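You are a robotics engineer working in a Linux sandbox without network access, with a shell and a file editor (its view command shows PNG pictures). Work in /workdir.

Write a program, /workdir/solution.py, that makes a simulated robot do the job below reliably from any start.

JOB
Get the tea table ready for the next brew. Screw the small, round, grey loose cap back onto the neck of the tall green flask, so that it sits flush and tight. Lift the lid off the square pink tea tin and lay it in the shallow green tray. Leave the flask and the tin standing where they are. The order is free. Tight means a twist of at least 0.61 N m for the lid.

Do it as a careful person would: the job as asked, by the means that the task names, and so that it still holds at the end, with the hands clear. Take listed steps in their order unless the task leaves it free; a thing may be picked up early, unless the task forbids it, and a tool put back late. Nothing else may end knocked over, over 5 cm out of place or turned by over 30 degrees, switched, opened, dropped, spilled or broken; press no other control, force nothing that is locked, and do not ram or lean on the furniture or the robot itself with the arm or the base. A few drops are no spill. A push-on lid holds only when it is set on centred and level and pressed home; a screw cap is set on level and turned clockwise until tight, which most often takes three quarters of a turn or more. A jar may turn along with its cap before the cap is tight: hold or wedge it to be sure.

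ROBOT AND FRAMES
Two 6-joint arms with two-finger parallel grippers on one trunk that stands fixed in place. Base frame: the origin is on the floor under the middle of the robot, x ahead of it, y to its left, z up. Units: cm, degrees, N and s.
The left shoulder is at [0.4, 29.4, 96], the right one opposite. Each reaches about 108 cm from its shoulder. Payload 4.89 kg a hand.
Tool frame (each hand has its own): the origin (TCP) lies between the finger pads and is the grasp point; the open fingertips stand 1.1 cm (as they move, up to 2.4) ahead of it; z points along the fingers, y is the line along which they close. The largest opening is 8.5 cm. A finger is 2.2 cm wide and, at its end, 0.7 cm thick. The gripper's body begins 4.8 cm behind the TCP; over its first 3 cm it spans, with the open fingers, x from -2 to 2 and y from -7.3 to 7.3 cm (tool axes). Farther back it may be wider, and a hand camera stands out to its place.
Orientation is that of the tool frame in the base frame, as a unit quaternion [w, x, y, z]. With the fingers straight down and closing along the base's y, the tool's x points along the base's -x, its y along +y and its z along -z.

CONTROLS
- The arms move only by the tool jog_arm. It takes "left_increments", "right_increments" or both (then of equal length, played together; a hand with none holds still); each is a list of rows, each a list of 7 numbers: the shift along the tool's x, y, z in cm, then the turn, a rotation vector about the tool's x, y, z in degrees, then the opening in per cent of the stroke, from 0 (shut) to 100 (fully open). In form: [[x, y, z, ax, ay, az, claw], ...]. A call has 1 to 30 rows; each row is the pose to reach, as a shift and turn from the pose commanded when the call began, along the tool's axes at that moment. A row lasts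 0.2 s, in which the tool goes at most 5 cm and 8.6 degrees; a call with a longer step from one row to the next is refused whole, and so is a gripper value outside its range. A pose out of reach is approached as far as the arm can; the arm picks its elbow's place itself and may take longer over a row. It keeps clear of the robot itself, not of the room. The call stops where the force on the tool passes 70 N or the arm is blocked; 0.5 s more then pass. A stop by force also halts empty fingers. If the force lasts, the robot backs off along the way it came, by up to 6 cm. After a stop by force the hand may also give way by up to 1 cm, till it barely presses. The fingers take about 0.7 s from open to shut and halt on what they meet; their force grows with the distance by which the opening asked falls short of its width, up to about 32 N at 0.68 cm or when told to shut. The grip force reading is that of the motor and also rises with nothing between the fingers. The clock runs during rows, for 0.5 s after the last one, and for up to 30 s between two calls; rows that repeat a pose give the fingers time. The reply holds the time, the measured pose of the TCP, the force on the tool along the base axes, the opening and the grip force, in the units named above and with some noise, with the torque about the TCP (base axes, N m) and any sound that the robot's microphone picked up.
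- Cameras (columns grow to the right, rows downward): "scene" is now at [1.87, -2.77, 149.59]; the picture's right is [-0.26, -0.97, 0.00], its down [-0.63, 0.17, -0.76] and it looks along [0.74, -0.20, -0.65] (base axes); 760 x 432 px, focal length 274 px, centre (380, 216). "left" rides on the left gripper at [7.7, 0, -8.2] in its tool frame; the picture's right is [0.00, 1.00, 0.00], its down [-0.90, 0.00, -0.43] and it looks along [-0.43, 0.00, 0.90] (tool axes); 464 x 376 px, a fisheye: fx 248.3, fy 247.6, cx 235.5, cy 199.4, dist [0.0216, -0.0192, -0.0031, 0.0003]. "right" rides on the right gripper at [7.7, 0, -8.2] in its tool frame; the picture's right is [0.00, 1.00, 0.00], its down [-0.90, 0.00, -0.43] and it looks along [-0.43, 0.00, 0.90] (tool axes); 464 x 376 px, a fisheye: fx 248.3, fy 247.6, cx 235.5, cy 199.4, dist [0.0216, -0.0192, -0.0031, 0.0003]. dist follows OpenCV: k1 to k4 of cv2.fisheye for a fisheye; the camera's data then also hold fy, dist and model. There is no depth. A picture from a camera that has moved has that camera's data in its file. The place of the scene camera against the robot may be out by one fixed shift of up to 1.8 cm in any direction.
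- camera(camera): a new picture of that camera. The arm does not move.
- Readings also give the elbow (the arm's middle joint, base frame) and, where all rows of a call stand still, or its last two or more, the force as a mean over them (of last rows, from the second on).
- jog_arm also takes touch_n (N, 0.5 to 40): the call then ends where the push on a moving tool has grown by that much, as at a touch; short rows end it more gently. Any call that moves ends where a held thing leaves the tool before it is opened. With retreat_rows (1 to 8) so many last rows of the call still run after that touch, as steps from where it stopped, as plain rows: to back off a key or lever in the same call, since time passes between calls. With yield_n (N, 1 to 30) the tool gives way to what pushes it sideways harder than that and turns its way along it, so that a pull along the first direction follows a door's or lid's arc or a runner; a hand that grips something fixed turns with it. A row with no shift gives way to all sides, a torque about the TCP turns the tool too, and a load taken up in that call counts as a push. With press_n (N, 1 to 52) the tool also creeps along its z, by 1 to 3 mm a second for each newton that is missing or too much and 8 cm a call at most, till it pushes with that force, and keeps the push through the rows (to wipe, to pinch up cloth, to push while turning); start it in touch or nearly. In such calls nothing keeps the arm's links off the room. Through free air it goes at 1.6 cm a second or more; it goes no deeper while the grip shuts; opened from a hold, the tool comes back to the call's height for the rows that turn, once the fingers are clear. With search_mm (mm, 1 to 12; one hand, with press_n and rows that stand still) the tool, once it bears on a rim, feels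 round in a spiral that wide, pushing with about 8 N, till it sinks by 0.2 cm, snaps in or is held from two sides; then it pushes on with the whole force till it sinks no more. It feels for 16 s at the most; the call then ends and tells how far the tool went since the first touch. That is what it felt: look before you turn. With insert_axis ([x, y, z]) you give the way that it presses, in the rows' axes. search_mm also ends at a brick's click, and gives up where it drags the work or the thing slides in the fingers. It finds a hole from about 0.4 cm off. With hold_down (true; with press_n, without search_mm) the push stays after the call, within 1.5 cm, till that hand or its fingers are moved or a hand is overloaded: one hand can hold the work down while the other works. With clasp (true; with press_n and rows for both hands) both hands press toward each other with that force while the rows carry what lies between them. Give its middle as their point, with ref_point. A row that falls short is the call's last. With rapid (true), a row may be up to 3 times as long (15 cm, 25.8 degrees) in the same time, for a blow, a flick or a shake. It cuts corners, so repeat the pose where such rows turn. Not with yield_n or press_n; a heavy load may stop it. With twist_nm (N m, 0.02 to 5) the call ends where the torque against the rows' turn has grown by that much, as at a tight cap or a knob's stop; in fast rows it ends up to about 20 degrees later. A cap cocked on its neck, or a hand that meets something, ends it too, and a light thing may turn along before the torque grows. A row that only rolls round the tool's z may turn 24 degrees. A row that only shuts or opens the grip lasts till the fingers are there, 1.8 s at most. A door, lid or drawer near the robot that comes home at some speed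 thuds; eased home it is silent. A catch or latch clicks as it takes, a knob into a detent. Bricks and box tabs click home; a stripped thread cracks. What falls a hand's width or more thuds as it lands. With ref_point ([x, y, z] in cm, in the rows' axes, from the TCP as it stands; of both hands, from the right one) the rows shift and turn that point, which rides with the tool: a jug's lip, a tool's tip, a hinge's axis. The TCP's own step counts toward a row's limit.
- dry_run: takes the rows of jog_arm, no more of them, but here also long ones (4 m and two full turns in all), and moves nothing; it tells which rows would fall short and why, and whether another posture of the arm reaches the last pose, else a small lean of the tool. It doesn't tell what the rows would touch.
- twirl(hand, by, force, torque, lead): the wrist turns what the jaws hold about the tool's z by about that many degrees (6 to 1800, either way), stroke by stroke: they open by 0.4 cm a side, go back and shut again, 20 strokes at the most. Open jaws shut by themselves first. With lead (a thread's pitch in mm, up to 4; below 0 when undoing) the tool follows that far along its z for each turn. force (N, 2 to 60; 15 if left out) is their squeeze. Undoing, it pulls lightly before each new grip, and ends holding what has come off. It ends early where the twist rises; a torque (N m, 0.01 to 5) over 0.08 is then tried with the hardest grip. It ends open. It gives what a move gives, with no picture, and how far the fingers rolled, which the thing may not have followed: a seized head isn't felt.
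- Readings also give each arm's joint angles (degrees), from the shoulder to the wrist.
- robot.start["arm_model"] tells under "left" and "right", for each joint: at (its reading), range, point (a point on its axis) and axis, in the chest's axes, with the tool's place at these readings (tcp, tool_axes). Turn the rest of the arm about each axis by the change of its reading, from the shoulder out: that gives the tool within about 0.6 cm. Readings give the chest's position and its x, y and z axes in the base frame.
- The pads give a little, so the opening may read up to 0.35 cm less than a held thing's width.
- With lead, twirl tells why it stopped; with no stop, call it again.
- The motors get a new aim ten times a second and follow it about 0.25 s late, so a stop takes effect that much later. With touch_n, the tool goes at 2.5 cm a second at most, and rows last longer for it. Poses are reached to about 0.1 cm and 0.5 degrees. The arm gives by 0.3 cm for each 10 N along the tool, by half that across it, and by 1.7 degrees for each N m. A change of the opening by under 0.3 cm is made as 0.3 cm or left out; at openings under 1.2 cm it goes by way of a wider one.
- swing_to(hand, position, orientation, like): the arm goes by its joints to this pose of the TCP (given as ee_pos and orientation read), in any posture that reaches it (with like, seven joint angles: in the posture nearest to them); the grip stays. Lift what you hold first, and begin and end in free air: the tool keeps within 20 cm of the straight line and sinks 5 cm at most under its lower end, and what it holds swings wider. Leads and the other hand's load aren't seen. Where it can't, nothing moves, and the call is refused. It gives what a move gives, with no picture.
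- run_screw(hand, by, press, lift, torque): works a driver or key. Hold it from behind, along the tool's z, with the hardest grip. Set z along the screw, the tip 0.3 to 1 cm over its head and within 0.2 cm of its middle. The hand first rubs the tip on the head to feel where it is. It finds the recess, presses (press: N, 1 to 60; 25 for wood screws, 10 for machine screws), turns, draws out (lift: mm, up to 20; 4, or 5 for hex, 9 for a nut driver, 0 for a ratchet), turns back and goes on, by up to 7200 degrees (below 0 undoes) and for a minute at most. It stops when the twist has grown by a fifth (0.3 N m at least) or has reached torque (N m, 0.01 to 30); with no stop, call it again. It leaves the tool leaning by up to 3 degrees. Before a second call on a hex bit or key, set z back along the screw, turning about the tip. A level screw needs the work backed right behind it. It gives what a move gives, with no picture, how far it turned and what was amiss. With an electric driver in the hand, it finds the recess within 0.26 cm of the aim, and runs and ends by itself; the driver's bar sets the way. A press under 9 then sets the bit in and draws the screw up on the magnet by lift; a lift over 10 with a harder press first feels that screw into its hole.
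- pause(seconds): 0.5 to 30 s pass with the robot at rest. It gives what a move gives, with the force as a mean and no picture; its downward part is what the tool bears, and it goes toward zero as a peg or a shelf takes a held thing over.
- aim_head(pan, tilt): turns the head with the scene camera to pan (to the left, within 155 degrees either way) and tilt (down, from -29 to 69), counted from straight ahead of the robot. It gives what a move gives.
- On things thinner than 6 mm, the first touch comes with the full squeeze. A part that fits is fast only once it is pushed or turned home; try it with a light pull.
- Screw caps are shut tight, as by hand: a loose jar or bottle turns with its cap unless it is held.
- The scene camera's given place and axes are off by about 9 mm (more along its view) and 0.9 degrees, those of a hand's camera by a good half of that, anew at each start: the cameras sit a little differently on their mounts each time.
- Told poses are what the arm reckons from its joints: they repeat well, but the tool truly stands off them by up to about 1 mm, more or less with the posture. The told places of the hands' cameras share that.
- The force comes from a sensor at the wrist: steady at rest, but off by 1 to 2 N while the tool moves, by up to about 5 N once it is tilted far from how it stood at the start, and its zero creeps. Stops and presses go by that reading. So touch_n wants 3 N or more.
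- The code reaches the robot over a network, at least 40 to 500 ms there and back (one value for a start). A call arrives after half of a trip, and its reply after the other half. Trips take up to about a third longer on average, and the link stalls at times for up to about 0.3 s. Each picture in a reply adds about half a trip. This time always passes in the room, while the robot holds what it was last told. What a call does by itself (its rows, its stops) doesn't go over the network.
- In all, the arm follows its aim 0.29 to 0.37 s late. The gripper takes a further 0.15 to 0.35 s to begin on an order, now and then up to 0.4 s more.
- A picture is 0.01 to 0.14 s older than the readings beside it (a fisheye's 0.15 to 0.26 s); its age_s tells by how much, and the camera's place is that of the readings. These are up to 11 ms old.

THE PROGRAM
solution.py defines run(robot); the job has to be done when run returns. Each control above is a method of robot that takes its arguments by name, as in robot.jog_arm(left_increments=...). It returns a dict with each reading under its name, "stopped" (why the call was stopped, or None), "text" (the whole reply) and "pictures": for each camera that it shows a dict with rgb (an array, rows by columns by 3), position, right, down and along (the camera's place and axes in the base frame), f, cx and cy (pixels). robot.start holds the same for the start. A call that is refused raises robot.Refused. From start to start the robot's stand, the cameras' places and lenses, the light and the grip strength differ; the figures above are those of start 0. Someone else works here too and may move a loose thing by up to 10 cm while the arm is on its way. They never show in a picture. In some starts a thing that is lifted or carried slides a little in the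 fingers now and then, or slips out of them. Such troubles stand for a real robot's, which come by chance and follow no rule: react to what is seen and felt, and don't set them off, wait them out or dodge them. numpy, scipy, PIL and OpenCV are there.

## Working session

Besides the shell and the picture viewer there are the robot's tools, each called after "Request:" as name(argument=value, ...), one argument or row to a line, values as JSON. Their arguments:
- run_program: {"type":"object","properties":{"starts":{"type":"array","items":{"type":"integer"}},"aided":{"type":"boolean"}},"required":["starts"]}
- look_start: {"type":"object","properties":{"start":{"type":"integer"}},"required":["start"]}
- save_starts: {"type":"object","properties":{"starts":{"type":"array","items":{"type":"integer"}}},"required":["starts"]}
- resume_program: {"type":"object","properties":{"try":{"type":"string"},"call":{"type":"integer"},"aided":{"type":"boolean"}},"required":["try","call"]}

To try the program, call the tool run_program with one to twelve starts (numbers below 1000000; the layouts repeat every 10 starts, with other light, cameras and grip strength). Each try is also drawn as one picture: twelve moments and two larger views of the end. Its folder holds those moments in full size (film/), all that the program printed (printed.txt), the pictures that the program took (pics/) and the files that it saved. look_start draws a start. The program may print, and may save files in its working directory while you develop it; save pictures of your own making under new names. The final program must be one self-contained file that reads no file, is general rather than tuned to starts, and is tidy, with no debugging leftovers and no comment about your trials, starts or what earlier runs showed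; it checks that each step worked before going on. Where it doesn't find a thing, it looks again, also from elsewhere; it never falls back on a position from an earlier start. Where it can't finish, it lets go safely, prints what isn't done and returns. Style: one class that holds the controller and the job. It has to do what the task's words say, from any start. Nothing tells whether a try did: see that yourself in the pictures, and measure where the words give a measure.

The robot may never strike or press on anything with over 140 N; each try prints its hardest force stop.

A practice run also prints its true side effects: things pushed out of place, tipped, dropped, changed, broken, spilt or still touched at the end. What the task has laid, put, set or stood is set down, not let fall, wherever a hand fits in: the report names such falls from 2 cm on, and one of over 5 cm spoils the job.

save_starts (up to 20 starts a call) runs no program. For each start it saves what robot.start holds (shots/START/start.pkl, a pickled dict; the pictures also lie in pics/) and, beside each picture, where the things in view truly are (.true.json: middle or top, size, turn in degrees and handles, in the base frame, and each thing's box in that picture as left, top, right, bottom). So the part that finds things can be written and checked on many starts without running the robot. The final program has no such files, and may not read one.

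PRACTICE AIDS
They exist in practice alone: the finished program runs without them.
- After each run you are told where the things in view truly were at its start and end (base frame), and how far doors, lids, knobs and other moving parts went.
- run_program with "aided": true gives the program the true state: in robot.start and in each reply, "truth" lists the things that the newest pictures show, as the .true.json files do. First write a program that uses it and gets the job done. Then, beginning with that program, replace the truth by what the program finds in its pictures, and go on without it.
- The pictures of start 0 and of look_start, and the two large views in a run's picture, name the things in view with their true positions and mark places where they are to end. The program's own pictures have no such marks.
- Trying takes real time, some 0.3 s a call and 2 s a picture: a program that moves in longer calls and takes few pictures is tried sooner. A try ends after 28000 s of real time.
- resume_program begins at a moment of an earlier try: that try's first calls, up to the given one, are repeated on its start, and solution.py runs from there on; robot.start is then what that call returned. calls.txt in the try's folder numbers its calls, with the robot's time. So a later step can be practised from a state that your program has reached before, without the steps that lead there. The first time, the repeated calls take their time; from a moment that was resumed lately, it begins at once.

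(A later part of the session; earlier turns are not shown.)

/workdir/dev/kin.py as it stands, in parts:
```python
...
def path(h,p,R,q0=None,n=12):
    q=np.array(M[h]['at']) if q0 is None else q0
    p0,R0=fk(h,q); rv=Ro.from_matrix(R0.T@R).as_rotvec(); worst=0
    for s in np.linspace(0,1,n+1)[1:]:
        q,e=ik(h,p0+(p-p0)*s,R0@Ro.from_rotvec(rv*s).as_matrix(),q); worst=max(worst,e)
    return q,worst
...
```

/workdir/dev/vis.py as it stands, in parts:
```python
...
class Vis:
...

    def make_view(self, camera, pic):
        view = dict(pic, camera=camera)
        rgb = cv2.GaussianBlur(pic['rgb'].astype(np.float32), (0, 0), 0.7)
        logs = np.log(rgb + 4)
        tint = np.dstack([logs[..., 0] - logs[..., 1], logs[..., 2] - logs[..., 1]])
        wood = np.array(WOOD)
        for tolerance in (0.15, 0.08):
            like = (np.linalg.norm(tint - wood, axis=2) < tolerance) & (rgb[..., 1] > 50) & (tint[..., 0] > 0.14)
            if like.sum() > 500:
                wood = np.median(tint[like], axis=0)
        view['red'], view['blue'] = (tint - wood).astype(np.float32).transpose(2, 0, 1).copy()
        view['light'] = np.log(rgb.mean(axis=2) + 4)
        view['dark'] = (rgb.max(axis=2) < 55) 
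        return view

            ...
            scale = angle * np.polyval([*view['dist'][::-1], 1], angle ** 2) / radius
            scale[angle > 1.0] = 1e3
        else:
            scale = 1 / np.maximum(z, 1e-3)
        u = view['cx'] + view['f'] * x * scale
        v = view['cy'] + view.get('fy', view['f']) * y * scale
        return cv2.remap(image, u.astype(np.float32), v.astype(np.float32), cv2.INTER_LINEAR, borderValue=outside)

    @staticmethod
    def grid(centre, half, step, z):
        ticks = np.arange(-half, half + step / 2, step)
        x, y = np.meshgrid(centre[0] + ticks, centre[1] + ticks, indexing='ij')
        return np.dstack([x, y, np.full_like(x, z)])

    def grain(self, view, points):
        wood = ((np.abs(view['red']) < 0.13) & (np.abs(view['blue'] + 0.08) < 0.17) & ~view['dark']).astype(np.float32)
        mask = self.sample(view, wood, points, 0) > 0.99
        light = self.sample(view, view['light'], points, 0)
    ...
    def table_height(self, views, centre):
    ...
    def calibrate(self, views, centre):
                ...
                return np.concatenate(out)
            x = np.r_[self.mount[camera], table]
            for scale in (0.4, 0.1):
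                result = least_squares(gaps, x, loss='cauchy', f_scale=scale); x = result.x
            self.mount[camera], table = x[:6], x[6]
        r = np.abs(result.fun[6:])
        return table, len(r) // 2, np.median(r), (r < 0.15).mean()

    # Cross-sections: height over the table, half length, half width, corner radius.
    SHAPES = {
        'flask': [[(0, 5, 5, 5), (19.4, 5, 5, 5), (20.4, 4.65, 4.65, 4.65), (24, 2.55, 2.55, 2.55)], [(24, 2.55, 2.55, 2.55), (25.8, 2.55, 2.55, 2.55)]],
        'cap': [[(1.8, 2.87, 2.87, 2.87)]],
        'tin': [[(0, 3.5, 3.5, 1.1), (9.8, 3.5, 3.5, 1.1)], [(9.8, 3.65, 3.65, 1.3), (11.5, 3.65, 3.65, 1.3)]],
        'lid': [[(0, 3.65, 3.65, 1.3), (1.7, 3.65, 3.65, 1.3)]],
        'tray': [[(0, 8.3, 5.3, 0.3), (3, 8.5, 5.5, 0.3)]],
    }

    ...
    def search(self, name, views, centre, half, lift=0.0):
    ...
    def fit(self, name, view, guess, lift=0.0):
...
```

View /workdir/start0/pics/000_scene.png

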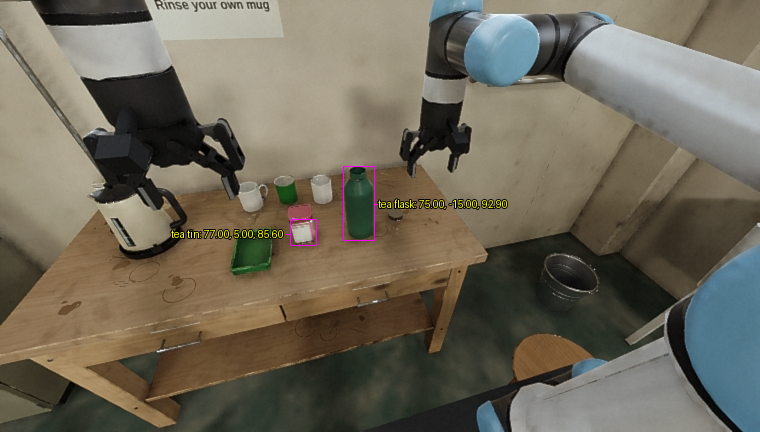

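```bash
mkdir -p /workdir/dev/src && cd /workdir/dev/src && cat > main.py <<'EOF'
"""Screws the cap onto the flask and lays the lid of the tea tin in the tray."""
import itertools

import cv2
import numpy as np
from scipy.optimize import least_squares
from scipy.spatial.transform import Rotation


class TeaTable:
    """The controller of both arms, their eyes, and the job. Units: cm, degrees, N."""

    HANDS = ('left', 'right')
    WOOD = (0.22, -0.31)
    SURVEY = [(55, 22, 120, 0, 90), (66, 24, 116, -60, 90), (66, 24, 116, 70, 90), (66, 24, 117, 0, 110), (52, 22, 118, 0, 65)]
    SHAPES = {
        'flask': [[(0, 5, 5, 5), (19.4, 5, 5, 5), (20.4, 4.65, 4.65, 4.65), (24, 2.55, 2.55, 2.55)],
                  [(24, 2.55, 2.55, 2.55), (25.8, 2.55, 2.55, 2.55)]],
        'cap': [[(1.8, 2.87, 2.87, 2.87)]],
        'tin': [[(0, 3.65, 3.65, 1.1), (9.8, 3.65, 3.65, 1.1)], [(9.8, 3.8, 3.8, 1.3), (11.5, 3.8, 3.8, 1.3)]],
        'lid': [[(0, 3.8, 3.8, 1.3), (1.7, 3.8, 3.8, 1.3)]],
        'tray': [[(0, 8.6, 5.6, 0.3), (3, 8.85, 5.85, 0.3)]],
    }
    LEAST_SCORE = {'flask': 0.22, 'cap': 0.5, 'tin': 0.35, 'lid': 0.5, 'tray': 0.5}
    TRAVEL = 33.0

    def __init__(self, robot):
        self.robot = robot
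        self.state = robot.start
        self.claw = {hand: 100.0 for hand in self.HANDS}
        self.mount = {hand: np.zeros(6) for hand in self.HANDS}
        self.table = None
        self.places = {}

    # Arms

    @staticmethod
    def frame(heading=0.0, pitch=90.0):
        return (Rotation.from_euler('ZY', [heading, pitch - 90], degrees=True) * Rotation.from_quat([0, 1, 0, 0])).as_matrix()

    def pose(self, hand):
        w, x, y, z = self.state[hand + '_orientation']
        return np.array(self.state[hand + '_ee_pos'], float), Rotation.from_quat([x, y, z, w]).as_matrix()

    def over(self, place, height):
        return np.array([place[0], place[1], self.table + height])

    def jog(self, steps, **options):
        rows = {hand + '_increments': [[*map(float, step), self.claw[hand]] for step in steps[hand]] for hand in steps}
        self.state = self.robot.jog_arm(**rows, **options)
        stopped = self.state['stopped']
        if stopped and not {'touch_n', 'search_mm'} & set(options):
            raise RuntimeError(stopped)
        return stopped

    def move(self, stride=3.5, **goals):
        options = {key: goals.pop(key) for key in list(goals) if key not in self.HANDS}
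        ways = {}
        for hand, (position, axes) in goals.items():
            here, now = self.pose(hand)
            ways[hand] = np.r_[now.T @ (position - here), Rotation.from_matrix(now.T @ axes).as_rotvec(degrees=True)]
        count = max(max(np.linalg.norm(way[:3]) / stride, np.linalg.norm(way[3:]) / 7) for way in ways.values())
        count = int(np.clip(np.ceil(count), 1, 29))
        shares = np.minimum(np.arange(1, count + 2) / count, 1)
        return self.jog({hand: np.outer(shares, way) for hand, way in ways.items()}, **options)

    def shift(self, hand, by, **options):
        position, axes = self.pose(hand)
        return self.move(**{hand: (position + by, axes)}, **options)

    def align(self, hand, position, axes):
        for _ in range(3):
            self.move(**{hand: (position, axes)})
            if np.linalg.norm(self.pose(hand)[0] - position) < 0.05:
                break

    def grip(self, hand, opening):
        self.claw[hand] = float(opening)
        self.jog({hand: np.zeros((2, 6))})
        return self.state[hand + '_gripper_width']

    def press(self, hand, force, **options):
        return self.jog({hand: np.zeros((4, 6))}, press_n=force, **options)

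    # Pictures

    def look(self, hand):
        return self.make_view(hand, self.robot.camera(camera=hand)['pictures'][hand])

#VISION#

    # Job

    def survey(self):
        views = {hand: [] for hand in self.HANDS}
        for x, y, z, heading, pitch in self.SURVEY:
            self.move(left=([x, y, z], self.frame(heading, pitch)), right=([x, -y, z], self.frame(-heading, pitch)))
            for hand in self.HANDS:
                views[hand].append(self.look(hand))
        self.table = self.table_height(views['left'], (75, 24))
        self.table = np.mean([self.calibrate(views[hand], (75, y))[0] for hand, y in zip(self.HANDS, (24, -24))])
        for name, hand in (('flask', 'right'), ('cap', 'right'), ('tin', 'left'), ('tray', 'left')):
            self.places[name], score = self.search(name, views[hand], (75, 0), 50)

    def spot(self, name, hand, lift=0.0):
        view = self.look(hand)
        guess, score = self.search(name, [view], self.places[name], 14, lift)
        if score < self.LEAST_SCORE[name]:
            raise RuntimeError(f'the {name} is not in sight')
        place, quality = self.fit(name, view, guess, lift)
        if name in ('tin', 'lid'):
            place[2] = (place[2] + 45) % 90 - 45
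        self.places[name] = place
        return place

    def home_in(self, name, hand, height):
        for _ in range(4):
            aim = self.places[name]
            axes = self.frame(aim[2] if name in ('tin', 'lid') else 0)
            self.move(**{hand: (self.over(aim, height), axes)})
            place = self.spot(name, hand)
            if np.linalg.norm(place[:2] - aim[:2]) < 1.5:
                return place
        raise RuntimeError(f'the {name} does not stay in one place')

    def take_lid(self, place, height):
        axes = self.frame(place[2])
        aim = place[:2].copy()
        for _ in range(5):
            self.align('left', self.over(aim, height + 2.0), axes)
            if not self.move(left=(self.over(aim, height), axes), stride=0.3, touch_n=4):
                break
            self.press('left', 6)
            lever = np.array(self.state['left_torque']) @ axes[:, 0]
            aim -= np.sign(lever) * 0.18 * axes[:2, 1]
            self.shift('left', [0, 0, 2.0])
        else:
            raise RuntimeError('the fingers do not get round the lid')
        if not 7.8 < self.grip('left', 0) < 8.4:
            raise RuntimeError('the grip missed the lid')

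    def lay_lid(self):
        self.home_in('tray', 'left', self.TRAVEL)
        self.home_in('tin', 'left', self.TRAVEL)
        tin = self.home_in('tin', 'left', 15.5)
        self.take_lid(tin, 11.4)
        axes = self.frame(tin[2], 33)
        ahead = self.frame(tin[2], 0)[:, 2]
        hold = self.over(self.pose('left')[0], 5.7) - 1.8 * ahead
        self.move(right=(self.over(hold - 24 * ahead, self.TRAVEL), axes))
        self.move(right=(hold - 18 * ahead + [0, 0, 14], axes))
        self.move(right=(hold - 9 * ahead, axes))
        if self.move(right=(hold, axes), touch_n=6) or not 7.0 < self.grip('right', 0) < 7.7:
            raise RuntimeError('the grip missed the tin')
        self.shift('left', [0, 0, 1.5], stride=0.25)
        self.shift('left', [0, 0, 3.0], stride=1)
        self.grip('right', 100)
        self.move(right=(hold - 9 * ahead, axes))
        self.move(right=(self.over(hold - 24 * ahead, 20), axes))
        self.move(right=([52, -24, self.table + self.TRAVEL], self.frame()))
        tray = self.places['tray']
        axes = self.frame(tray[2] % 180 - 90 if tray[2] % 180 < 90 else tray[2] % 180 - 270)
        self.move(left=(self.over(tray, 16), axes))
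        tray = self.spot('tray', 'left')
        self.move(left=(self.over(tray, 6), axes))
        self.move(left=(self.over(tray, 1), axes), stride=0.3, touch_n=4)
        self.grip('left', 100)
        self.move(left=(self.over(tray, self.TRAVEL), axes))
        self.move(left=(self.over(tray, self.TRAVEL), self.frame()))
        self.look('left')

    def screw_cap(self):
        flask = self.home_in('flask', 'right', self.TRAVEL)
        side = self.frame(-30, 0)
        self.move(left=(self.over(flask, self.TRAVEL) - 20 * side[:, 2], side))
        self.move(left=(self.over(flask, 22.5) - 9 * side[:, 2], side))
        flask = self.spot('flask', 'right')
        self.move(left=(self.over(flask, 22) - 8 * side[:, 2], side))
        if self.move(left=(self.over(flask, 22), side), touch_n=5) or not 6.8 < self.grip('left', 80) < 8.0:
            raise RuntimeError('the grip missed the flask')
        self.shift('left', [0, 0, -0.6])
        self.home_in('cap', 'right', self.TRAVEL)
        cap = self.home_in('cap', 'right', 8)
        if self.move(right=(self.over(cap, 2.45), self.frame()), touch_n=5) or not 5.4 < self.grip('right', 0) < 6.0:
            raise RuntimeError('the grip missed the cap')
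        self.look('right')
        self.move(right=(self.over(cap, 30.5), self.frame()))
        self.look('right')
        axes = self.frame(170)
        self.move(right=(self.over(flask, 30.5), axes))
        self.look('right')
        self.align('right', self.over(flask, 28.8), axes)
        self.press('right', 6)
        if self.pose('right')[0][2] > self.table + 27.7:
            self.press('right', 8, search_mm=6)
        self.look('right')
        for turn in (104, 104):
            self.jog({'right': np.outer(np.arange(1, 14) / 13, [0, 0, 0, 0, 0, turn])}, press_n=8)
        self.shift('left', [0, 0, -0.6])
        self.grip('left', 0)
        self.shift('left', [0, 0, -0.5])
        for _ in range(24):
            self.jog({'right': [[0, 0, 0, 0, 0, 5]]}, press_n=15)
            if self.state['right_torque'][2] > 0.8:
                break
        self.look('right')
        self.grip('right', 100)
        self.shift('right', [0, 0, 7])
        self.grip('left', 100)
        self.shift('left', -12 * side[:, 2] + [0, 0, 1])
        self.look('right')
        self.look('left')

    def work(self):
        self.survey()
        for job in (self.lay_lid, self.screw_cap):
            try:
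                job()
            except (RuntimeError, self.robot.Refused) as trouble:
                print('not done:', trouble)
                for hand in self.HANDS:
                    self.look(hand)
                return


def run(robot):
    TeaTable(robot).work()
EOF
cd /workdir && python - <<'EOF'
s=open('dev/vis.py').read()
a=s.index('    def make_view'); 
v=s[a:]
i=v.index('    # Cross-sections'); j=v.index('    @staticmethod\n    def likeness')
v=v[:i]+v[j:]
v=v.replace('np.array(WOOD)','np.array(self.WOOD)')
open('dev/src/vision.py','w').write(v)
EOF
cat > dev/src/shim.py <<'EOF'


import pickle as _pickle
class _Spy:
    def __init__(s, robot):
        s._r = robot; s.start = robot.start; s.Refused = robot.Refused; s.n = 0; s.log = []; s.last = robot.start; s.out = open('trace.txt', 'w'); s.seen = {}
    def say(s, *a):
        print(*a, file=s.out, flush=True)
    def __getattr__(s, name):
        def call(**k):
            import sys
            f = sys._getframe(1); st = []
            while f and f.f_code.co_name != 'run':
                st.append(f.f_code.co_name); f = f.f_back
            r = getattr(s._r, name)(**k); s.n += 1
            head = f"{s.n} t{r.get('time_s')} {'<'.join(x for x in st if x not in ('jog','work','spy'))} {name if name!='jog_arm' else ''} " + str({a: b for a, b in k.items() if 'incr' not in a} or '')
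            if 'left_ee_pos' in r:
                s.last = r
                for h in ('left', 'right'):
                    if h + '_increments' in k or k.get('hand') == h:
                        head += f" {h[0].upper()} {r[h+'_ee_pos']} F{r[h+'_force']} T{r[h+'_torque']} w{r[h+'_gripper_width']} g{r[h+'_grip_force']} j{r[h+'_joint angles'][-1]}"
                for l in r['text'].split('\n'):
                    if l and not l.startswith(('left_', 'right_', 'time_s', 'chest', 'head pan', 'left joints', 'right joints', 'taken')): head += ' | ' + l
            s.say(head)
            if name == 'camera':
                s.log.append(dict(n=s.n, cam=k['camera'], pic=r['pictures'][k['camera']], truth=r.get('truth'), read={a: b for a, b in s.last.items() if a not in ('pictures', 'truth')}, stack=st))
                for t in r.get('truth') or []:
                    key = (t['name'], tuple(t.get('size', ())))
                    now = (*t['centre'], t.get('yaw', 0), t.get('tilt', 0))
                    if key in s.seen and np.abs((np.array(now) - s.seen[key]) * [1, 1, 1, .05, .1]).max() > 0.04:
                        s.say('      TRUE', key, now)
                    if key not in s.seen: s.say('      FIRST', key, now)
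                    s.seen[key] = now
            return r
        return call


def run(robot):
    spy = _Spy(robot); job = TeaTable(spy)
    def wrap(name):
        inner = getattr(job, name)
        def spy_(*a, **k):
            r = inner(*a, **k); spy.say('    ', name, [x for x in a if isinstance(x, (str, float, int))], [np.round(x, 2).tolist() if x is not None else x for x in (r if isinstance(r, tuple) else [r])]); return r
        setattr(job, name, spy_)
    for name in WATCH:
        if hasattr(job, name): wrap(name)
    try:
        (globals().get('experiment') or TeaTable.work)(job)
    finally:
        _pickle.dump(spy.log, open('log.pkl', 'wb'))
WATCH = ('search', 'fit', 'calibrate')
EOF
cat > dev/build.py <<'EOF'
import sys
s=open('/workdir/dev/src/main.py').read()
if '#VISION#' in s: s=s.replace('#VISION#',open('/workdir/dev/src/vision.py').read().rstrip('\n'))
if len(sys.argv)>1 and sys.argv[1]=='dev':
    s+=open('/workdir/dev/src/shim.py').read()
    for f in sys.argv[2:]: s+='\n'+open(f).read()
open('/workdir/solution.py','w').write(s); compile(s,'solution.py','exec'); print('built',len(s.split('\n')),'lines')
EOF
python dev/build.py dev; python - <<'EOF'
import sys; sys.path.insert(0,'/workdir'); sys.path.insert(0,'/workdir/dev')
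import solution, kin, numpy as np
for a in [(0,90),(-30,0),(170,90),(20,33)]:
    print(np.abs(solution.TeaTable.frame(*a)-kin.frame(*a)).max())
print(np.abs(solution.TeaTable.frame(170)-kin.frame(0,90,-170)).max())
EOF
```

```text
built 489 lines
0.0
0.0
0.0
0.0
0.0
```

Request:
run_program(
  starts=[0,1,2,3],
  aided=true,
)

```text
start 0: the program ran to its end; ended at 153 s after 93 calls; force stops 0; side effects: none; picture: runs/012_start0/film.png
truly, at the start (base frame, cm): tea flask middle [75.0, -15.0, 92.9], turned 0.0 degrees; tea tin middle [77.0, 5.0, 85.6], turned 0.0 degrees
truly, at the end (base frame, cm): tea flask middle [75.1, -14.9, 92.9], turned -1.0 degrees; tea tin middle [77.1, 5.2, 85.6], turned 0.0 degrees; lid middle [75.1, -14.9, 105.3], turned -90.0 degrees; first aid drawer middle [72.0, -14.5, 66.8], slid to 0.0 (shut 0.0, open 31.2); lid middle [73.2, 22.2, 81.3], turned -90.0 degrees; kit tray middle [73.0, 22.0, 81.5], turned 0.0 degrees; mug middle [100.0, -3.0, 84.7], turned 20.0 degrees
truly, parts that move: kettle lid turns from 0 (shut) to 82 (open) degrees: -0 at the start, -0 to -0 on the way, -0 at the end; kettle switch turns from 0 (shut) to 14 (open) degrees: 0 at the start, 0 to 0 on the way, 0 at the end; first aid drawer slides from 0 (shut) to 312 (open) mm: 0 at the start, 0 to 0 on the way, 0 at the end; tea drawer slides from 0 (shut) to 312 (open) mm: 0 at the start, 0 to 0 on the way, 0 at the end

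start 1: the program ran to its end; ended at 185 s after 90 calls; force stops 0; side effects: none; picture: runs/012_start1/film.png
truly, at the start (base frame, cm): tea flask middle [70.0, -10.0, 92.9], turned 0.0 degrees; tea tin middle [72.0, 10.0, 85.6], turned 0.0 degrees; lid middle [72.0, 10.0, 90.7], turned 0.0 degrees; kit tray middle [68.0, 27.0, 81.5], turned 0.0 degrees
truly, at the end (base frame, cm): tea flask middle [70.0, -10.1, 92.9], turned -1.0 degrees; tea tin middle [72.0, 10.1, 85.6], turned 0.0 degrees; lid middle [70.0, -10.1, 105.3], turned -90.0 degrees; first aid drawer middle [67.0, -9.5, 66.8], slid to 0.0 (shut 0.0, open 31.2); lid middle [68.1, 26.9, 81.3], turned -90.0 degrees; kit tray middle [68.0, 27.0, 81.5], turned 0.0 degrees; mug middle [95.0, 2.0, 84.7], turned 20.0 degrees
truly, parts that move: kettle lid turns from 0 (shut) to 82 (open) degrees: -0 at the start, -0 to -0 on the way, -0 at the end; kettle switch turns from 0 (shut) to 14 (open) degrees: 0 at the start, 0 to 0 on the way, 0 at the end; first aid drawer slides from 0 (shut) to 312 (open) mm: 0 at the start, 0 to 0 on the way, 0 at the end; tea drawer slides from 0 (shut) to 312 (open) mm: 0 at the start, 0 to 0 on the way, 0 at the end

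start 2: the program ran to its end; ended at 46 s after 33 calls; force stops 0; side effects: tea tin/cap is still touched; picture: runs/012_start2/film.png
truly, at the start (base frame, cm): tea flask middle [75.0, -10.0, 92.9], turned 0.0 degrees; tea tin middle [77.0, 10.0, 85.6], turned 0.0 degrees
truly, at the end (base frame, cm): tea flask middle [75.0, -10.0, 92.9], turned 0.0 degrees; tea tin middle [77.0, 10.1, 85.6], turned 0.0 degrees; lid middle [77.0, 10.1, 90.7], turned 0.0 degrees; kit tray middle [73.0, 27.0, 81.5], turned 0.0 degrees; mug middle [100.0, 2.0, 84.7], turned 20.0 degrees; mug middle [103.0, 15.0, 84.7], turned -20.0 degrees; mug middle [101.0, 28.0, 84.7], turned -60.0 degrees; first aid drawer middle [72.0, -9.5, 66.8], slid to 0.0 (shut 0.0, open 31.2); lid middle [80.0, -25.0, 80.9], turned 0.0 degrees
truly, parts that move: kettle lid turns from 0 (shut) to 82 (open) degrees: -0 at the start, -0 to -0 on the way, -0 at the end; kettle switch turns from 0 (shut) to 14 (open) degrees: 0 at the start, 0 to 0 on the way, 0 at the end; first aid drawer slides from 0 (shut) to 312 (open) mm: 0 at the start, 0 to 0 on the way, 0 at the end
not done: the grip missed the tin

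start 3: the program ran to its end; ended at 184 s after 94 calls; force stops 0; side effects: none; picture: runs/012_start3/film.png
truly, at the start (base frame, cm): tea flask middle [75.0, -15.0, 92.9], turned 0.0 degrees; tea tin middle [77.0, 5.0, 85.6], turned 0.0 degrees
truly, at the end (base frame, cm): tea flask middle [75.0, -15.0, 92.9], turned 0.0 degrees; tea tin middle [77.0, 5.2, 85.6], turned 0.0 degrees; lid middle [75.0, -15.0, 105.3], turned -90.0 degrees; first aid drawer middle [72.0, -14.5, 66.8], slid to 0.0 (shut 0.0, open 31.2); lid middle [73.2, 22.2, 81.3], turned -89.0 degrees; kit tray middle [73.0, 22.0, 81.5], turned 0.0 degrees; mug middle [100.0, -3.0, 84.7], turned 20.0 degrees
truly, parts that move: kettle lid turns from 0 (shut) to 82 (open) degrees: -0 at the start, -0 to -0 on the way, -0 at the end; kettle switch turns from 0 (shut) to 14 (open) degrees: 0 at the start, 0 to 0 on the way, 0 at the end; first aid drawer slides from 0 (shut) to 312 (open) mm: 0 at the start, 0 to 0 on the way, 0 at the end; tea drawer slides from 0 (shut) to 312 (open) mm: 0 at the start, 0 to 0 on the way, 0 at the end
```

```bash
cd /workdir; cut -c1-230 runs/012_start0/trace.txt; echo; tail -12 runs/012_start2/trace.txt | cut -c1-260
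```

```text
1 t2.3 move<survey   L [54.97, 21.97, 119.98] F[0.0, 0.2, -0.7] T[-0.02, -0.01, 0.0] w8.52 g0.0 j7.6 R [54.99, -21.94, 119.95] F[-0.2, -0.3, -0.3] T[0.04, -0.02, 0.0] w8.52 g0.0 j7.6
2 tNone look<survey camera {'camera': 'left'}
      FIRST ('tea flask', (10.0, 10.0, 25.8)) (75.0, -15.0, 92.9, 0.0, 0)
      FIRST ('tea tin', (7.4, 7.4, 11.3)) (77.0, 5.0, 85.6, 0.0, 0)
      FIRST ('lid', (8.2, 8.2, 1.8)) (77.0, 5.0, 90.7, 0.0, 0)
      FIRST ('kit tray', (17.0, 11.0, 3.0)) (73.0, 22.0, 81.5, 0.0, 0)
3 tNone look<survey camera {'camera': 'right'}
4 t5.3 move<survey   L [66.01, 24.08, 116.02] F[0.1, -0.5, 0.2] T[0.05, -0.02, -0.01] w8.52 g0.1 j-55.4 R [66.01, -24.02, 116.05] F[-0.3, 0.0, 0.2] T[0.0, -0.03, 0.01] w8.52 g0.0 j-55.5
5 tNone look<survey camera {'camera': 'left'}
      FIRST ('lid', (5.8, 5.8, 1.8)) (80.0, -30.0, 80.9, 0.0, 0)
      FIRST ('kettle lid', ()) (88.1, 56.5, 101.5, 0, 0)
      FIRST ('kettle switch', ()) (78.3, 51.3, 83.8, 0, 0)
6 tNone look<survey camera {'camera': 'right'}
7 t10.2 move<survey   L [66.01, 23.98, 116.03] F[0.3, -0.5, -0.1] T[0.08, 0.02, 0.01] w8.52 g0.1 j73.9 R [66.03, -24.01, 116.02] F[-0.5, -0.5, -0.4] T[0.08, -0.07, 0.0] w8.52 g0.0 j74.1
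8 tNone look<survey camera {'camera': 'left'}
9 tNone look<survey camera {'camera': 'right'}
10 t13.6 move<survey   L [66.02, 23.94, 116.9] F[0.0, 0.6, -0.5] T[-0.03, 0.03, 0.0] w8.52 g0.0 j3.8 R [66.0, -24.05, 117.02] F[0.4, -0.2, 0.2] T[0.01, 0.08, -0.01] w8.52 g0.1 j3.7
11 tNone look<survey camera {'camera': 'left'}
12 tNone look<survey camera {'camera': 'right'}
13 t16.1 move<survey   L [51.95, 22.09, 118.03] F[-0.3, -0.2, -1.1] T[0.0, -0.09, 0.01] w8.52 g0.1 j9.1 R [51.92, -22.04, 117.92] F[0.0, 0.1, -0.5] T[0.02, -0.04, -0.02] w8.52 g0.0 j9.0
14 tNone look<survey camera {'camera': 'left'}
15 tNone look<survey camera {'camera': 'right'}
     calibrate [] [80.06, 568, 0.05, 0.89]
     calibrate [] [79.89, 604, 0.04, 0.93]
     search ['flask', 50] [[76.0, -14.5, 0.0], 0.4699999988079071]
     search ['cap', 50] [[80.0, -30.0, 0.0], 0.9700000286102295]
     search ['tin', 50] [[76.5, 5.5, 0.0], 0.6399999856948853]
     search ['tray', 50] [[73.0, 22.0, 0.0], 0.9200000166893005]
16 t22.1 move<home_in<lay_lid   L [73.02, 21.89, 112.94] F[-0.6, -0.3, -0.2] T[0.06, -0.08, -0.01] w8.52 g0.0 j5.7
17 tNone look<spot<home_in<lay_lid camera {'camera': 'left'}
      FIRST ('mug', (11.6, 7.8, 9.5)) (101.0, 23.0, 84.7, -60.0, 0)
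      TRUE ('mug', (11.6, 7.8, 9.5)) (103.0, 10.0, 84.7, -20.0, 0)
      FIRST ('kettle', (21.9, 15.6, 19.6)) (88.0, 53.7, 91.4, -90.0, 0)
     search ['tray', 14, 0.0] [[73.0, 22.0, 0.0], 0.9399999976158142]
     fit ['tray', 0.0] [[73.12, 22.17, -0.32], 0.94]
18 t24.2 move<home_in<lay_lid   L [76.49, 5.5, 113.02] F[-0.3, 0.4, -0.8] T[-0.04, -0.04, 0.0] w8.52 g0.0 j17.7
19 tNone look<spot<home_in<lay_lid camera {'camera': 'left'}
      TRUE ('mug', (11.6, 7.8, 9.5)) (100.0, -3.0, 84.7, 20.0, 0)
      TRUE ('mug', (11.6, 7.8, 9.5)) (103.0, 10.0, 84.7, -20.0, 0)
      TRUE ('mug', (11.6, 7.8, 9.5)) (101.0, 23.0, 84.7, -60.0, 0)
     search ['tin', 14, 0.0] [[77.0, 5.0, 0.0], 0.7799999713897705]
     fit ['tin', 0.0] [[77.16, 5.21, -0.96], 1.0]
20 t26.5 move<home_in<lay_lid   L [77.07, 5.17, 95.44] F[-0.3, 0.0, -0.7] T[0.0, -0.04, -0.01] w8.52 g0.1 j16.8
21 tNone look<spot<home_in<lay_lid camera {'camera': 'left'}
      TRUE ('mug', (11.6, 7.8, 9.5)) (100.0, -3.0, 84.7, 20.0, 0)
      TRUE ('mug', (11.6, 7.8, 9.5)) (103.0, 10.0, 84.7, -20.0, 0)
      TRUE ('mug', (11.6, 7.8, 9.5)) (101.0, 23.0, 84.7, -60.0, 0)
      FIRST ('first aid drawer', ()) (72.0, -14.5, 66.8, 0, 0)
     search ['tin', 14, 0.0] [[76.66, 5.21, 0.0], 0.9800000190734863]
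     fit ['tin', 0.0] [[77.1, 5.2, -0.4], 0.98]
22 t27.8 move<align<take_lid<lay_lid   L [77.14, 5.2, 93.43] F[-0.7, 0.4, 0.1] T[-0.04, -0.1, -0.01] w8.52 g0.0 j17.1
23 t28.9 move<align<take_lid<lay_lid   L [77.13, 5.17, 93.42] F[-0.3, 0.1, -0.8] T[-0.01, -0.05, 0.0] w8.52 g0.2 j17.3
24 t30.0 move<align<take_lid<lay_lid   L [77.06, 5.22, 93.32] F[0.3, 0.1, -0.3] T[-0.01, 0.05, 0.0] w8.52 g0.1 j17.3
25 t32.3 move<take_lid<lay_lid  {'touch_n': 4} L [77.09, 5.18, 91.4] F[0.1, -0.4, -0.1] T[0.04, 0.0, 0.0] w8.52 g0.1 j17.3
26 t34.4 grip<take_lid<lay_lid   L [77.11, 5.19, 91.49] F[-0.3, 0.0, 2.3] T[-0.09, -0.01, -0.02] w8.16 g31.4 j17.3
27 t36.9 move<lay_lid   R [51.26, 5.38, 112.97] F[-0.8, 0.6, -0.2] T[-0.01, -0.14, -0.09] w8.52 g0.2 j31.7
28 t38.8 move<lay_lid   R [57.38, 5.3, 99.7] F[-1.3, 0.7, -0.2] T[-0.04, -0.16, -0.11] w8.52 g0.1 j26.9
29 t40.7 move<lay_lid   R [66.25, 5.27, 85.62] F[-0.5, 0.5, -0.4] T[-0.01, -0.12, -0.07] w8.52 g0.1 j22.7
30 t45.2 move<lay_lid  {'touch_n': 6} R [75.31, 5.17, 85.68] F[-1.2, 1.0, -0.9] T[-0.04, -0.23, -0.13] w8.52 g0.0 j19.3
31 t47.4 grip<lay_lid   R [75.3, 5.2, 85.73] F[-3.3, 2.0, 2.0] T[-0.08, -0.16, -0.17] w7.36 g31.3 j19.8
32 t49.4 move<shift<lay_lid   L [77.08, 5.18, 92.87] F[0.1, 0.1, -0.5] T[0.0, 0.0, -0.01] w8.16 g31.5 j17.3 | heard: pop
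33 t50.9 move<shift<lay_lid   L [77.06, 5.22, 95.9] F[0.8, -0.2, -1.4] T[0.06, 0.11, -0.02] w8.16 g31.6 j17.3
34 t52.4 grip<lay_lid   R [75.36, 5.16, 85.62] F[-1.0, 1.1, -0.3] T[-0.05, -0.13, -0.15] w8.52 g0.0 j19.7
35 t53.9 move<lay_lid   R [66.29, 5.27, 85.72] F[-0.4, 1.0, -0.7] T[-0.03, -0.14, -0.14] w8.52 g0.1 j23.0
36 t56.0 move<lay_lid   R [51.31, 5.27, 99.92] F[-0.4, 1.1, -0.7] T[-0.03, -0.13, -0.14] w8.52 g0.0 j31.1
37 t58.9 move<lay_lid   R [51.96, -23.97, 113.1] F[-0.3, 0.5, -0.3] T[-0.07, -0.03, 0.0] w8.52 g0.1 j5.7
38 t62.4 move<lay_lid   L [73.15, 22.18, 96.0] F[-0.2, 0.6, -0.4] T[-0.08, -0.04, 0.0] w8.16 g31.5 j-84.5
39 tNone look<spot<lay_lid camera {'camera': 'left'}
      TRUE ('tea tin', (7.4, 7.4, 11.3)) (77.1, 5.2, 85.6, 0.0, 0)
      TRUE ('lid', (8.2, 8.2, 1.8)) (73.2, 22.3, 95.2, -90.0, 1)
      TRUE ('mug', (11.6, 7.8, 9.5)) (103.0, 10.0, 84.7, -20.0, 0)
      FIRST ('tea drawer', ()) (72.0, 44.5, 66.8, 0, 0)
      TRUE ('mug', (11.6, 7.8, 9.5)) (100.0, -3.0, 84.7, 20.0, 0)
      FIRST ('kettle base', (17.9, 17.9, 2.3)) (88.0, 56.8, 81.1, -90.0, 0)
     search ['tray', 14, 0.0] [[73.12, 22.67, 0.0], 0.550000011920929]
     fit ['tray', 0.0] [[73.14, 22.15, 0.15], 0.61]
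40 t64.1 move<lay_lid   L [73.07, 22.11, 85.96] F[0.2, -0.1, -0.5] T[0.02, 0.02, -0.01] w8.16 g31.1 j-85.1
41 t67.8 move<lay_lid  {'touch_n': 4} L [73.16, 22.07, 82.11] F[-0.6, -0.4, 0.8] T[0.07, -0.07, 0.01] w8.16 g31.9 j-84.6 | stopped in row 16 (left hand): the force on the tool changed by as much as was asked; the commanded pose no
42 t69.3 grip<lay_lid   L [73.16, 22.07, 82.1] F[-0.4, -0.4, -0.7] T[0.08, -0.06, -0.01] w8.52 g0.1 j-84.6
43 t72.0 move<lay_lid   L [72.99, 22.19, 112.95] F[-0.1, 0.0, -0.2] T[0.0, -0.02, 0.0] w8.52 g0.0 j-85.2
44 t75.5 move<lay_lid   L [73.1, 22.14, 112.95] F[0.3, 0.1, 0.0] T[0.0, 0.05, -0.01] w8.52 g0.2 j5.5
45 tNone look<lay_lid camera {'camera': 'left'}
      TRUE ('lid', (8.2, 8.2, 1.8)) (73.2, 22.2, 81.3, -90.0, 0)
      TRUE ('mug', (11.6, 7.8, 9.5)) (101.0, 23.0, 84.7, -60.0, 0)
      TRUE ('mug', (11.6, 7.8, 9.5)) (103.0, 10.0, 84.7, -20.0, 0)
46 t78.1 move<home_in<screw_cap   R [75.94, -14.48, 112.94] F[0.0, 0.0, -0.5] T[0.0, 0.01, -0.02] w8.52 g0.1 j11.3
47 tNone look<spot<home_in<screw_cap camera {'camera': 'right'}
      TRUE ('mug', (11.6, 7.8, 9.5)) (100.0, -3.0, 84.7, 20.0, 0)
      TRUE ('mug', (11.6, 7.8, 9.5)) (101.0, 23.0, 84.7, -60.0, 0)
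      TRUE ('mug', (11.6, 7.8, 9.5)) (103.0, 10.0, 84.7, -20.0, 0)
     search ['flask', 14, 0.0] [[76.0, -15.0, 0.0], 0.5799999833106995]
     fit ['flask', 0.0] [[75.05, -14.87, -2.42], 0.78]
48 t82.0 move<screw_cap   L [57.78, -4.95, 113.09] F[2.2, -0.8, 0.0] T[-0.13, 0.05, -0.01] w8.52 g0.0 j0.0
49 t83.9 move<screw_cap   L [67.25, -10.4, 102.39] F[2.8, 0.0, -1.0] T[-0.2, -0.05, -0.16] w8.52 g0.1 j0.0
50 tNone look<spot<screw_cap camera {'camera': 'right'}
      TRUE ('mug', (11.6, 7.8, 9.5)) (100.0, -3.0, 84.7, 20.0, 0)
      TRUE ('mug', (11.6, 7.8, 9.5)) (103.0, 10.0, 84.7, -20.0, 0)
     search ['flask', 14, 0.0] [[75.55, -14.87, 0.0], 0.5799999833106995]
     fit ['flask', 0.0] [[75.05, -14.86, -3.22], 0.8]
51 t85.2 move<screw_cap   L [68.18, -10.87, 102.01] F[2.7, -0.3, -0.7] T[-0.15, -0.05, -0.11] w8.52 g0.1 j0.0
52 t89.3 move<screw_cap  {'touch_n': 5} L [74.99, -14.82, 101.99] F[2.1, -0.3, -0.8] T[-0.2, -0.04, -0.07] w8.52 g0.1 j0.0
53 t91.4 grip<screw_cap   L [74.88, -14.83, 102.37] F[0.7, -0.5, 4.7] T[-0.19, -0.04, -0.11] w7.32 g25.9 j0.3
54 t92.5 move<shift<screw_cap   L [74.77, -14.84, 102.37] F[-1.1, -0.5, 16.8] T[-0.07, -0.01, -0.06] w7.28 g18.4 j0.2
55 t95.3 move<home_in<screw_cap   R [80.15, -29.91, 112.96] F[-0.4, 0.1, -0.2] T[-0.02, -0.04, -0.01] w8.52 g0.1 j-1.1
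56 tNone look<spot<home_in<screw_cap camera {'camera': 'right'}
      TRUE ('mug', (11.6, 7.8, 9.5)) (100.0, -3.0, 84.7, 20.0, 0)
      TRUE ('mug', (11.6, 7.8, 9.5)) (103.0, 10.0, 84.7, -20.0, 0)
     search ['cap', 14, 0.0] [[80.0, -30.0, 0.0], 0.9900000095367432]
     fit ['cap', 0.0] [[80.04, -29.87, 5.28], 1.0]
57 t98.0 move<home_in<screw_cap   R [79.97, -29.9, 87.92] F[-0.3, 0.3, 0.2] T[-0.04, -0.01, 0.0] w8.52 g0.0 j-1.0
58 tNone look<spot<home_in<screw_cap camera {'camera': 'right'}
      TRUE ('mug', (11.6, 7.8, 9.5)) (100.0, -3.0, 84.7, 20.0, 0)
      TRUE ('mug', (11.6, 7.8, 9.5)) (103.0, 10.0, 84.7, -20.0, 0)
     search ['cap', 14, 0.0] [[80.04, -29.87, 0.0], 0.9900000095367432]
     fit ['cap', 0.0] [[79.98, -29.84, 2.61], 1.0]
59 t101.2 move<screw_cap  {'touch_n': 5} R [79.94, -29.91, 82.48] F[-0.2, -0.6, 0.2] T[0.09, -0.03, 0.01] w8.52 g0.0 j-1.1
60 t103.5 grip<screw_cap   R [79.96, -29.88, 82.47] F[0.3, -0.3, 1.3] T[0.01, -0.04, 0.0] w5.72 g31.5 j-1.0
61 tNone look<screw_cap camera {'camera': 'right'}
      TRUE ('lid', (5.8, 5.8, 1.8)) (80.0, -29.9, 80.9, 0.0, 0)
      TRUE ('mug', (11.6, 7.8, 9.5)) (100.0, -3.0, 84.7, 20.0, 0)
      TRUE ('mug', (11.6, 7.8, 9.5)) (103.0, 10.0, 84.7, -20.0, 0)
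62 t106.3 move<screw_cap   R [79.98, -29.75, 110.42] F[0.2, 0.2, -0.6] T[-0.03, 0.04, -0.02] w5.72 g32.0 j-0.9
63 tNone look<screw_cap camera {'camera': 'right'}
      TRUE ('lid', (5.8, 5.8, 1.8)) (80.1, -29.7, 108.8, 0.0, 0)
      TRUE ('mug', (11.6, 7.8, 9.5)) (100.0, -3.0, 84.7, 20.0, 0)
      TRUE ('mug', (11.6, 7.8, 9.5)) (103.0, 10.0, 84.7, -20.0, 0)
64 t112.3 move<screw_cap   R [75.13, -14.88, 110.47] F[0.3, -0.1, -0.6] T[0.04, 0.04, -0.02] w5.72 g31.6 j-158.9
65 tNone look<screw_cap camera {'camera': 'right'}
      TRUE ('lid', (5.8, 5.8, 1.8)) (75.0, -14.9, 108.9, 170.0, 0)
      TRUE ('mug', (11.6, 7.8, 9.5)) (100.0, -3.0, 84.7, 20.0, 0)
      TRUE ('mug', (11.6, 7.8, 9.5)) (103.0, 10.0, 84.7, -20.0, 0)
66 t113.5 move<align<screw_cap   R [75.0, -14.87, 108.75] F[-0.4, -0.5, 0.0] T[0.08, -0.06, 0.01] w5.72 g32.1 j-158.9
67 t114.6 move<align<screw_cap   R [75.08, -14.89, 108.79] F[-0.4, 0.4, -0.1] T[-0.05, -0.04, -0.01] w5.72 g31.6 j-158.8
68 t116.1 press<screw_cap  {'press_n': 6} R [75.05, -14.93, 107.82] F[1.2, -1.0, 0.4] T[0.04, -0.05, 0.0] w5.72 g31.8 j-158.8
69 t124.6 press<screw_cap  {'press_n': 8, 'search_mm': 6} R [75.38, -14.73, 107.15] F[-1.3, -1.5, 2.3] T[0.05, 0.02, -0.01] w5.72 g31.8 j-159.0 | the right tool went since the first touch: [0.28, 0.22, 0.03] | stopped in row 4 (ri
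70 tNone look<screw_cap camera {'camera': 'right'}
      TRUE ('tea flask', (10.0, 10.0, 25.8)) (75.2, -14.9, 92.9, 0.0, 1)
      TRUE ('lid', (5.8, 5.8, 1.8)) (75.3, -14.7, 105.6, 170.0, 1)
      TRUE ('mug', (11.6, 7.8, 9.5)) (100.0, -3.0, 84.7, 20.0, 0)
      TRUE ('mug', (11.6, 7.8, 9.5)) (103.0, 10.0, 84.7, -20.0, 0)
71 t128.0 screw_cap  {'press_n': 8} R [75.34, -14.75, 107.04] F[-1.2, -2.9, 7.5] T[-0.04, 0.09, 0.05] w5.72 g31.4 j-55.0
72 t131.3 screw_cap  {'press_n': 8} R [75.38, -14.73, 106.92] F[-2.6, -0.2, 6.4] T[-0.04, 0.03, 0.05] w5.72 g31.4 j48.9
73 t132.4 move<shift<screw_cap   L [75.05, -14.64, 102.49] F[3.0, -0.2, 14.2] T[-0.08, 0.01, -0.18] w7.2 g17.4 j0.9
74 t133.8 grip<screw_cap   L [75.0, -14.61, 102.51] F[4.0, -0.8, 15.9] T[-0.06, -0.04, -0.18] w7.2 g31.5 j0.9
75 t134.9 move<shift<screw_cap   L [74.99, -14.62, 102.5] F[2.6, -0.8, 23.3] T[-0.02, -0.02, -0.13] w7.2 g31.2 j0.8
76 t135.8 screw_cap  {'press_n': 15} R [75.24, -14.69, 106.9] F[-4.4, -2.6, 11.0] T[0.06, 0.05, 0.05] w5.72 g31.5 j53.9
77 t136.7 screw_cap  {'press_n': 15} R [75.24, -14.73, 106.88] F[-5.6, -1.4, 14.1] T[0.12, 0.13, 0.05] w5.72 g32.2 j59.0
78 t137.6 screw_cap  {'press_n': 15} R [75.25, -14.71, 106.88] F[-5.4, -1.1, 14.5] T[0.01, 0.18, 0.06] w5.72 g32.5 j63.8
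79 t138.5 screw_cap  {'press_n': 15} R [75.25, -14.72, 106.87] F[-5.4, -0.7, 13.6] T[-0.03, 0.13, 0.04] w5.72 g31.5 j68.9
80 t139.4 screw_cap  {'press_n': 15} R [75.21, -14.74, 106.85] F[-3.8, -1.1, 15.5] T[-0.06, 0.15, 0.04] w5.72 g31.7 j74.0
81 t140.3 screw_cap  {'press_n': 15} R [75.25, -14.73, 106.85] F[-5.7, -2.0, 14.3] T[-0.02, 0.2, 0.06] w5.72 g31.6 j78.8
82 t141.2 screw_cap  {'press_n': 15} R [75.24, -14.72, 106.84] F[-4.7, -1.9, 15.0] T[-0.06, 0.24, 0.12] w5.72 g31.5 j83.8
83 t142.1 screw_cap  {'press_n': 15} R [75.23, -14.71, 106.84] F[-3.8, -2.4, 14.4] T[-0.07, 0.12, 0.29] w5.72 g31.8 j88.7
84 t143.0 screw_cap  {'press_n': 15} R [75.26, -14.71, 106.83] F[-5.4, -2.2, 14.4] T[-0.08, 0.18, 0.49] w5.72 g31.8 j93.1
85 t143.9 screw_cap  {'press_n': 15} R [75.23, -14.71, 106.82] F[-5.3, -2.0, 15.0] T[-0.09, 0.11, 0.68] w5.72 g32.0 j97.8
86 t144.9 screw_cap  {'press_n': 15} R [75.24, -14.7, 106.81] F[-5.2, -1.4, 14.6] T[0.02, 0.13, 0.87] w5.72 g31.8 j102.3
87 tNone look<screw_cap camera {'camera': 'right'}
      TRUE ('tea flask', (10.0, 10.0, 25.8)) (75.1, -14.8, 92.9, -2.0, 0)
      TRUE ('lid', (5.8, 5.8, 1.8)) (75.2, -14.8, 105.3, -91.0, 0)
      TRUE ('mug', (11.6, 7.8, 9.5)) (100.0, -3.0, 84.7, 20.0, 0)
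      TRUE ('mug', (11.6, 7.8, 9.5)) (103.0, 10.0, 84.7, -20.0, 0)
88 t147.3 grip<screw_cap   R [75.25, -14.73, 106.81] F[-0.1, 0.0, -0.2] T[0.0, -0.02, -0.02] w8.52 g0.0 j102.0
89 t148.6 move<shift<screw_cap   R [75.33, -14.72, 112.97] F[-0.3, -0.4, -0.6] T[0.07, -0.04, -0.03] w8.52 g0.1 j104.0
90 t151.2 grip<screw_cap   L [74.88, -14.72, 102.57] F[2.2, -1.2, -0.4] T[-0.14, 0.01, 0.04] w8.48 g0.1 j0.5
91 t152.8 move<shift<screw_cap   L [64.71, -8.63, 102.53] F[2.7, -1.0, -0.5] T[-0.16, -0.04, -0.03] w8.48 g0.1 j0.8
92 tNone look<screw_cap camera {'camera': 'right'}
      TRUE ('tea flask', (10.0, 10.0, 25.8)) (75.1, -14.9, 92.9, -1.0, 0)
      TRUE ('lid', (5.8, 5.8, 1.8)) (75.1, -14.9, 105.3, -90.0, 0)
      TRUE ('mug', (11.6, 7.8, 9.5)) (100.0, -3.0, 84.7, 20.0, 0)
93 tNone look<screw_cap camera {'camera': 'left'}

30 t42.8 move<lay_lid  {'touch_n': 6} R [51.21, 7.59, 113.39] F[0.7, -0.1, -0.9] T[0.04, -0.09, -0.04] w8.53 g0.0 j34.1 | right hand out of reach, approached as far as the arm can: row 1 (row 1: the arm would meet the other arm; short by 3.3 cm and 0.0 degrees
31 t45.2 grip<lay_lid   R [51.23, 7.6, 113.4] F[-0.3, -0.3, -1.3] T[0.05, -0.23, -0.01] w0.0 g24.7 j34.1
32 tNone look camera {'camera': 'left'}
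      TRUE ('tea tin', (7.4, 7.4, 11.3)) (77.0, 10.1, 85.6, 0.0, 0)
      TRUE ('lid', (8.2, 8.2, 1.8)) (77.0, 10.1, 90.7, 0.0, 0)
      TRUE ('mug', (11.6, 7.8, 9.5)) (100.0, 2.0, 84.7, 20.0, 0)
      TRUE ('mug', (11.6, 7.8, 9.5)) (103.0, 15.0, 84.7, -20.0, 0)
      TRUE ('mug', (11.6, 7.8, 9.5)) (101.0, 28.0, 84.7, -60.0, 0)
33 tNone look camera {'camera': 'right'}
      TRUE ('mug', (11.6, 7.8, 9.5)) (100.0, 2.0, 84.7, 20.0, 0)
      TRUE ('mug', (11.6, 7.8, 9.5)) (103.0, 15.0, 84.7, -20.0, 0)
      TRUE ('mug', (11.6, 7.8, 9.5)) (101.0, 28.0, 84.7, -60.0, 0)
```

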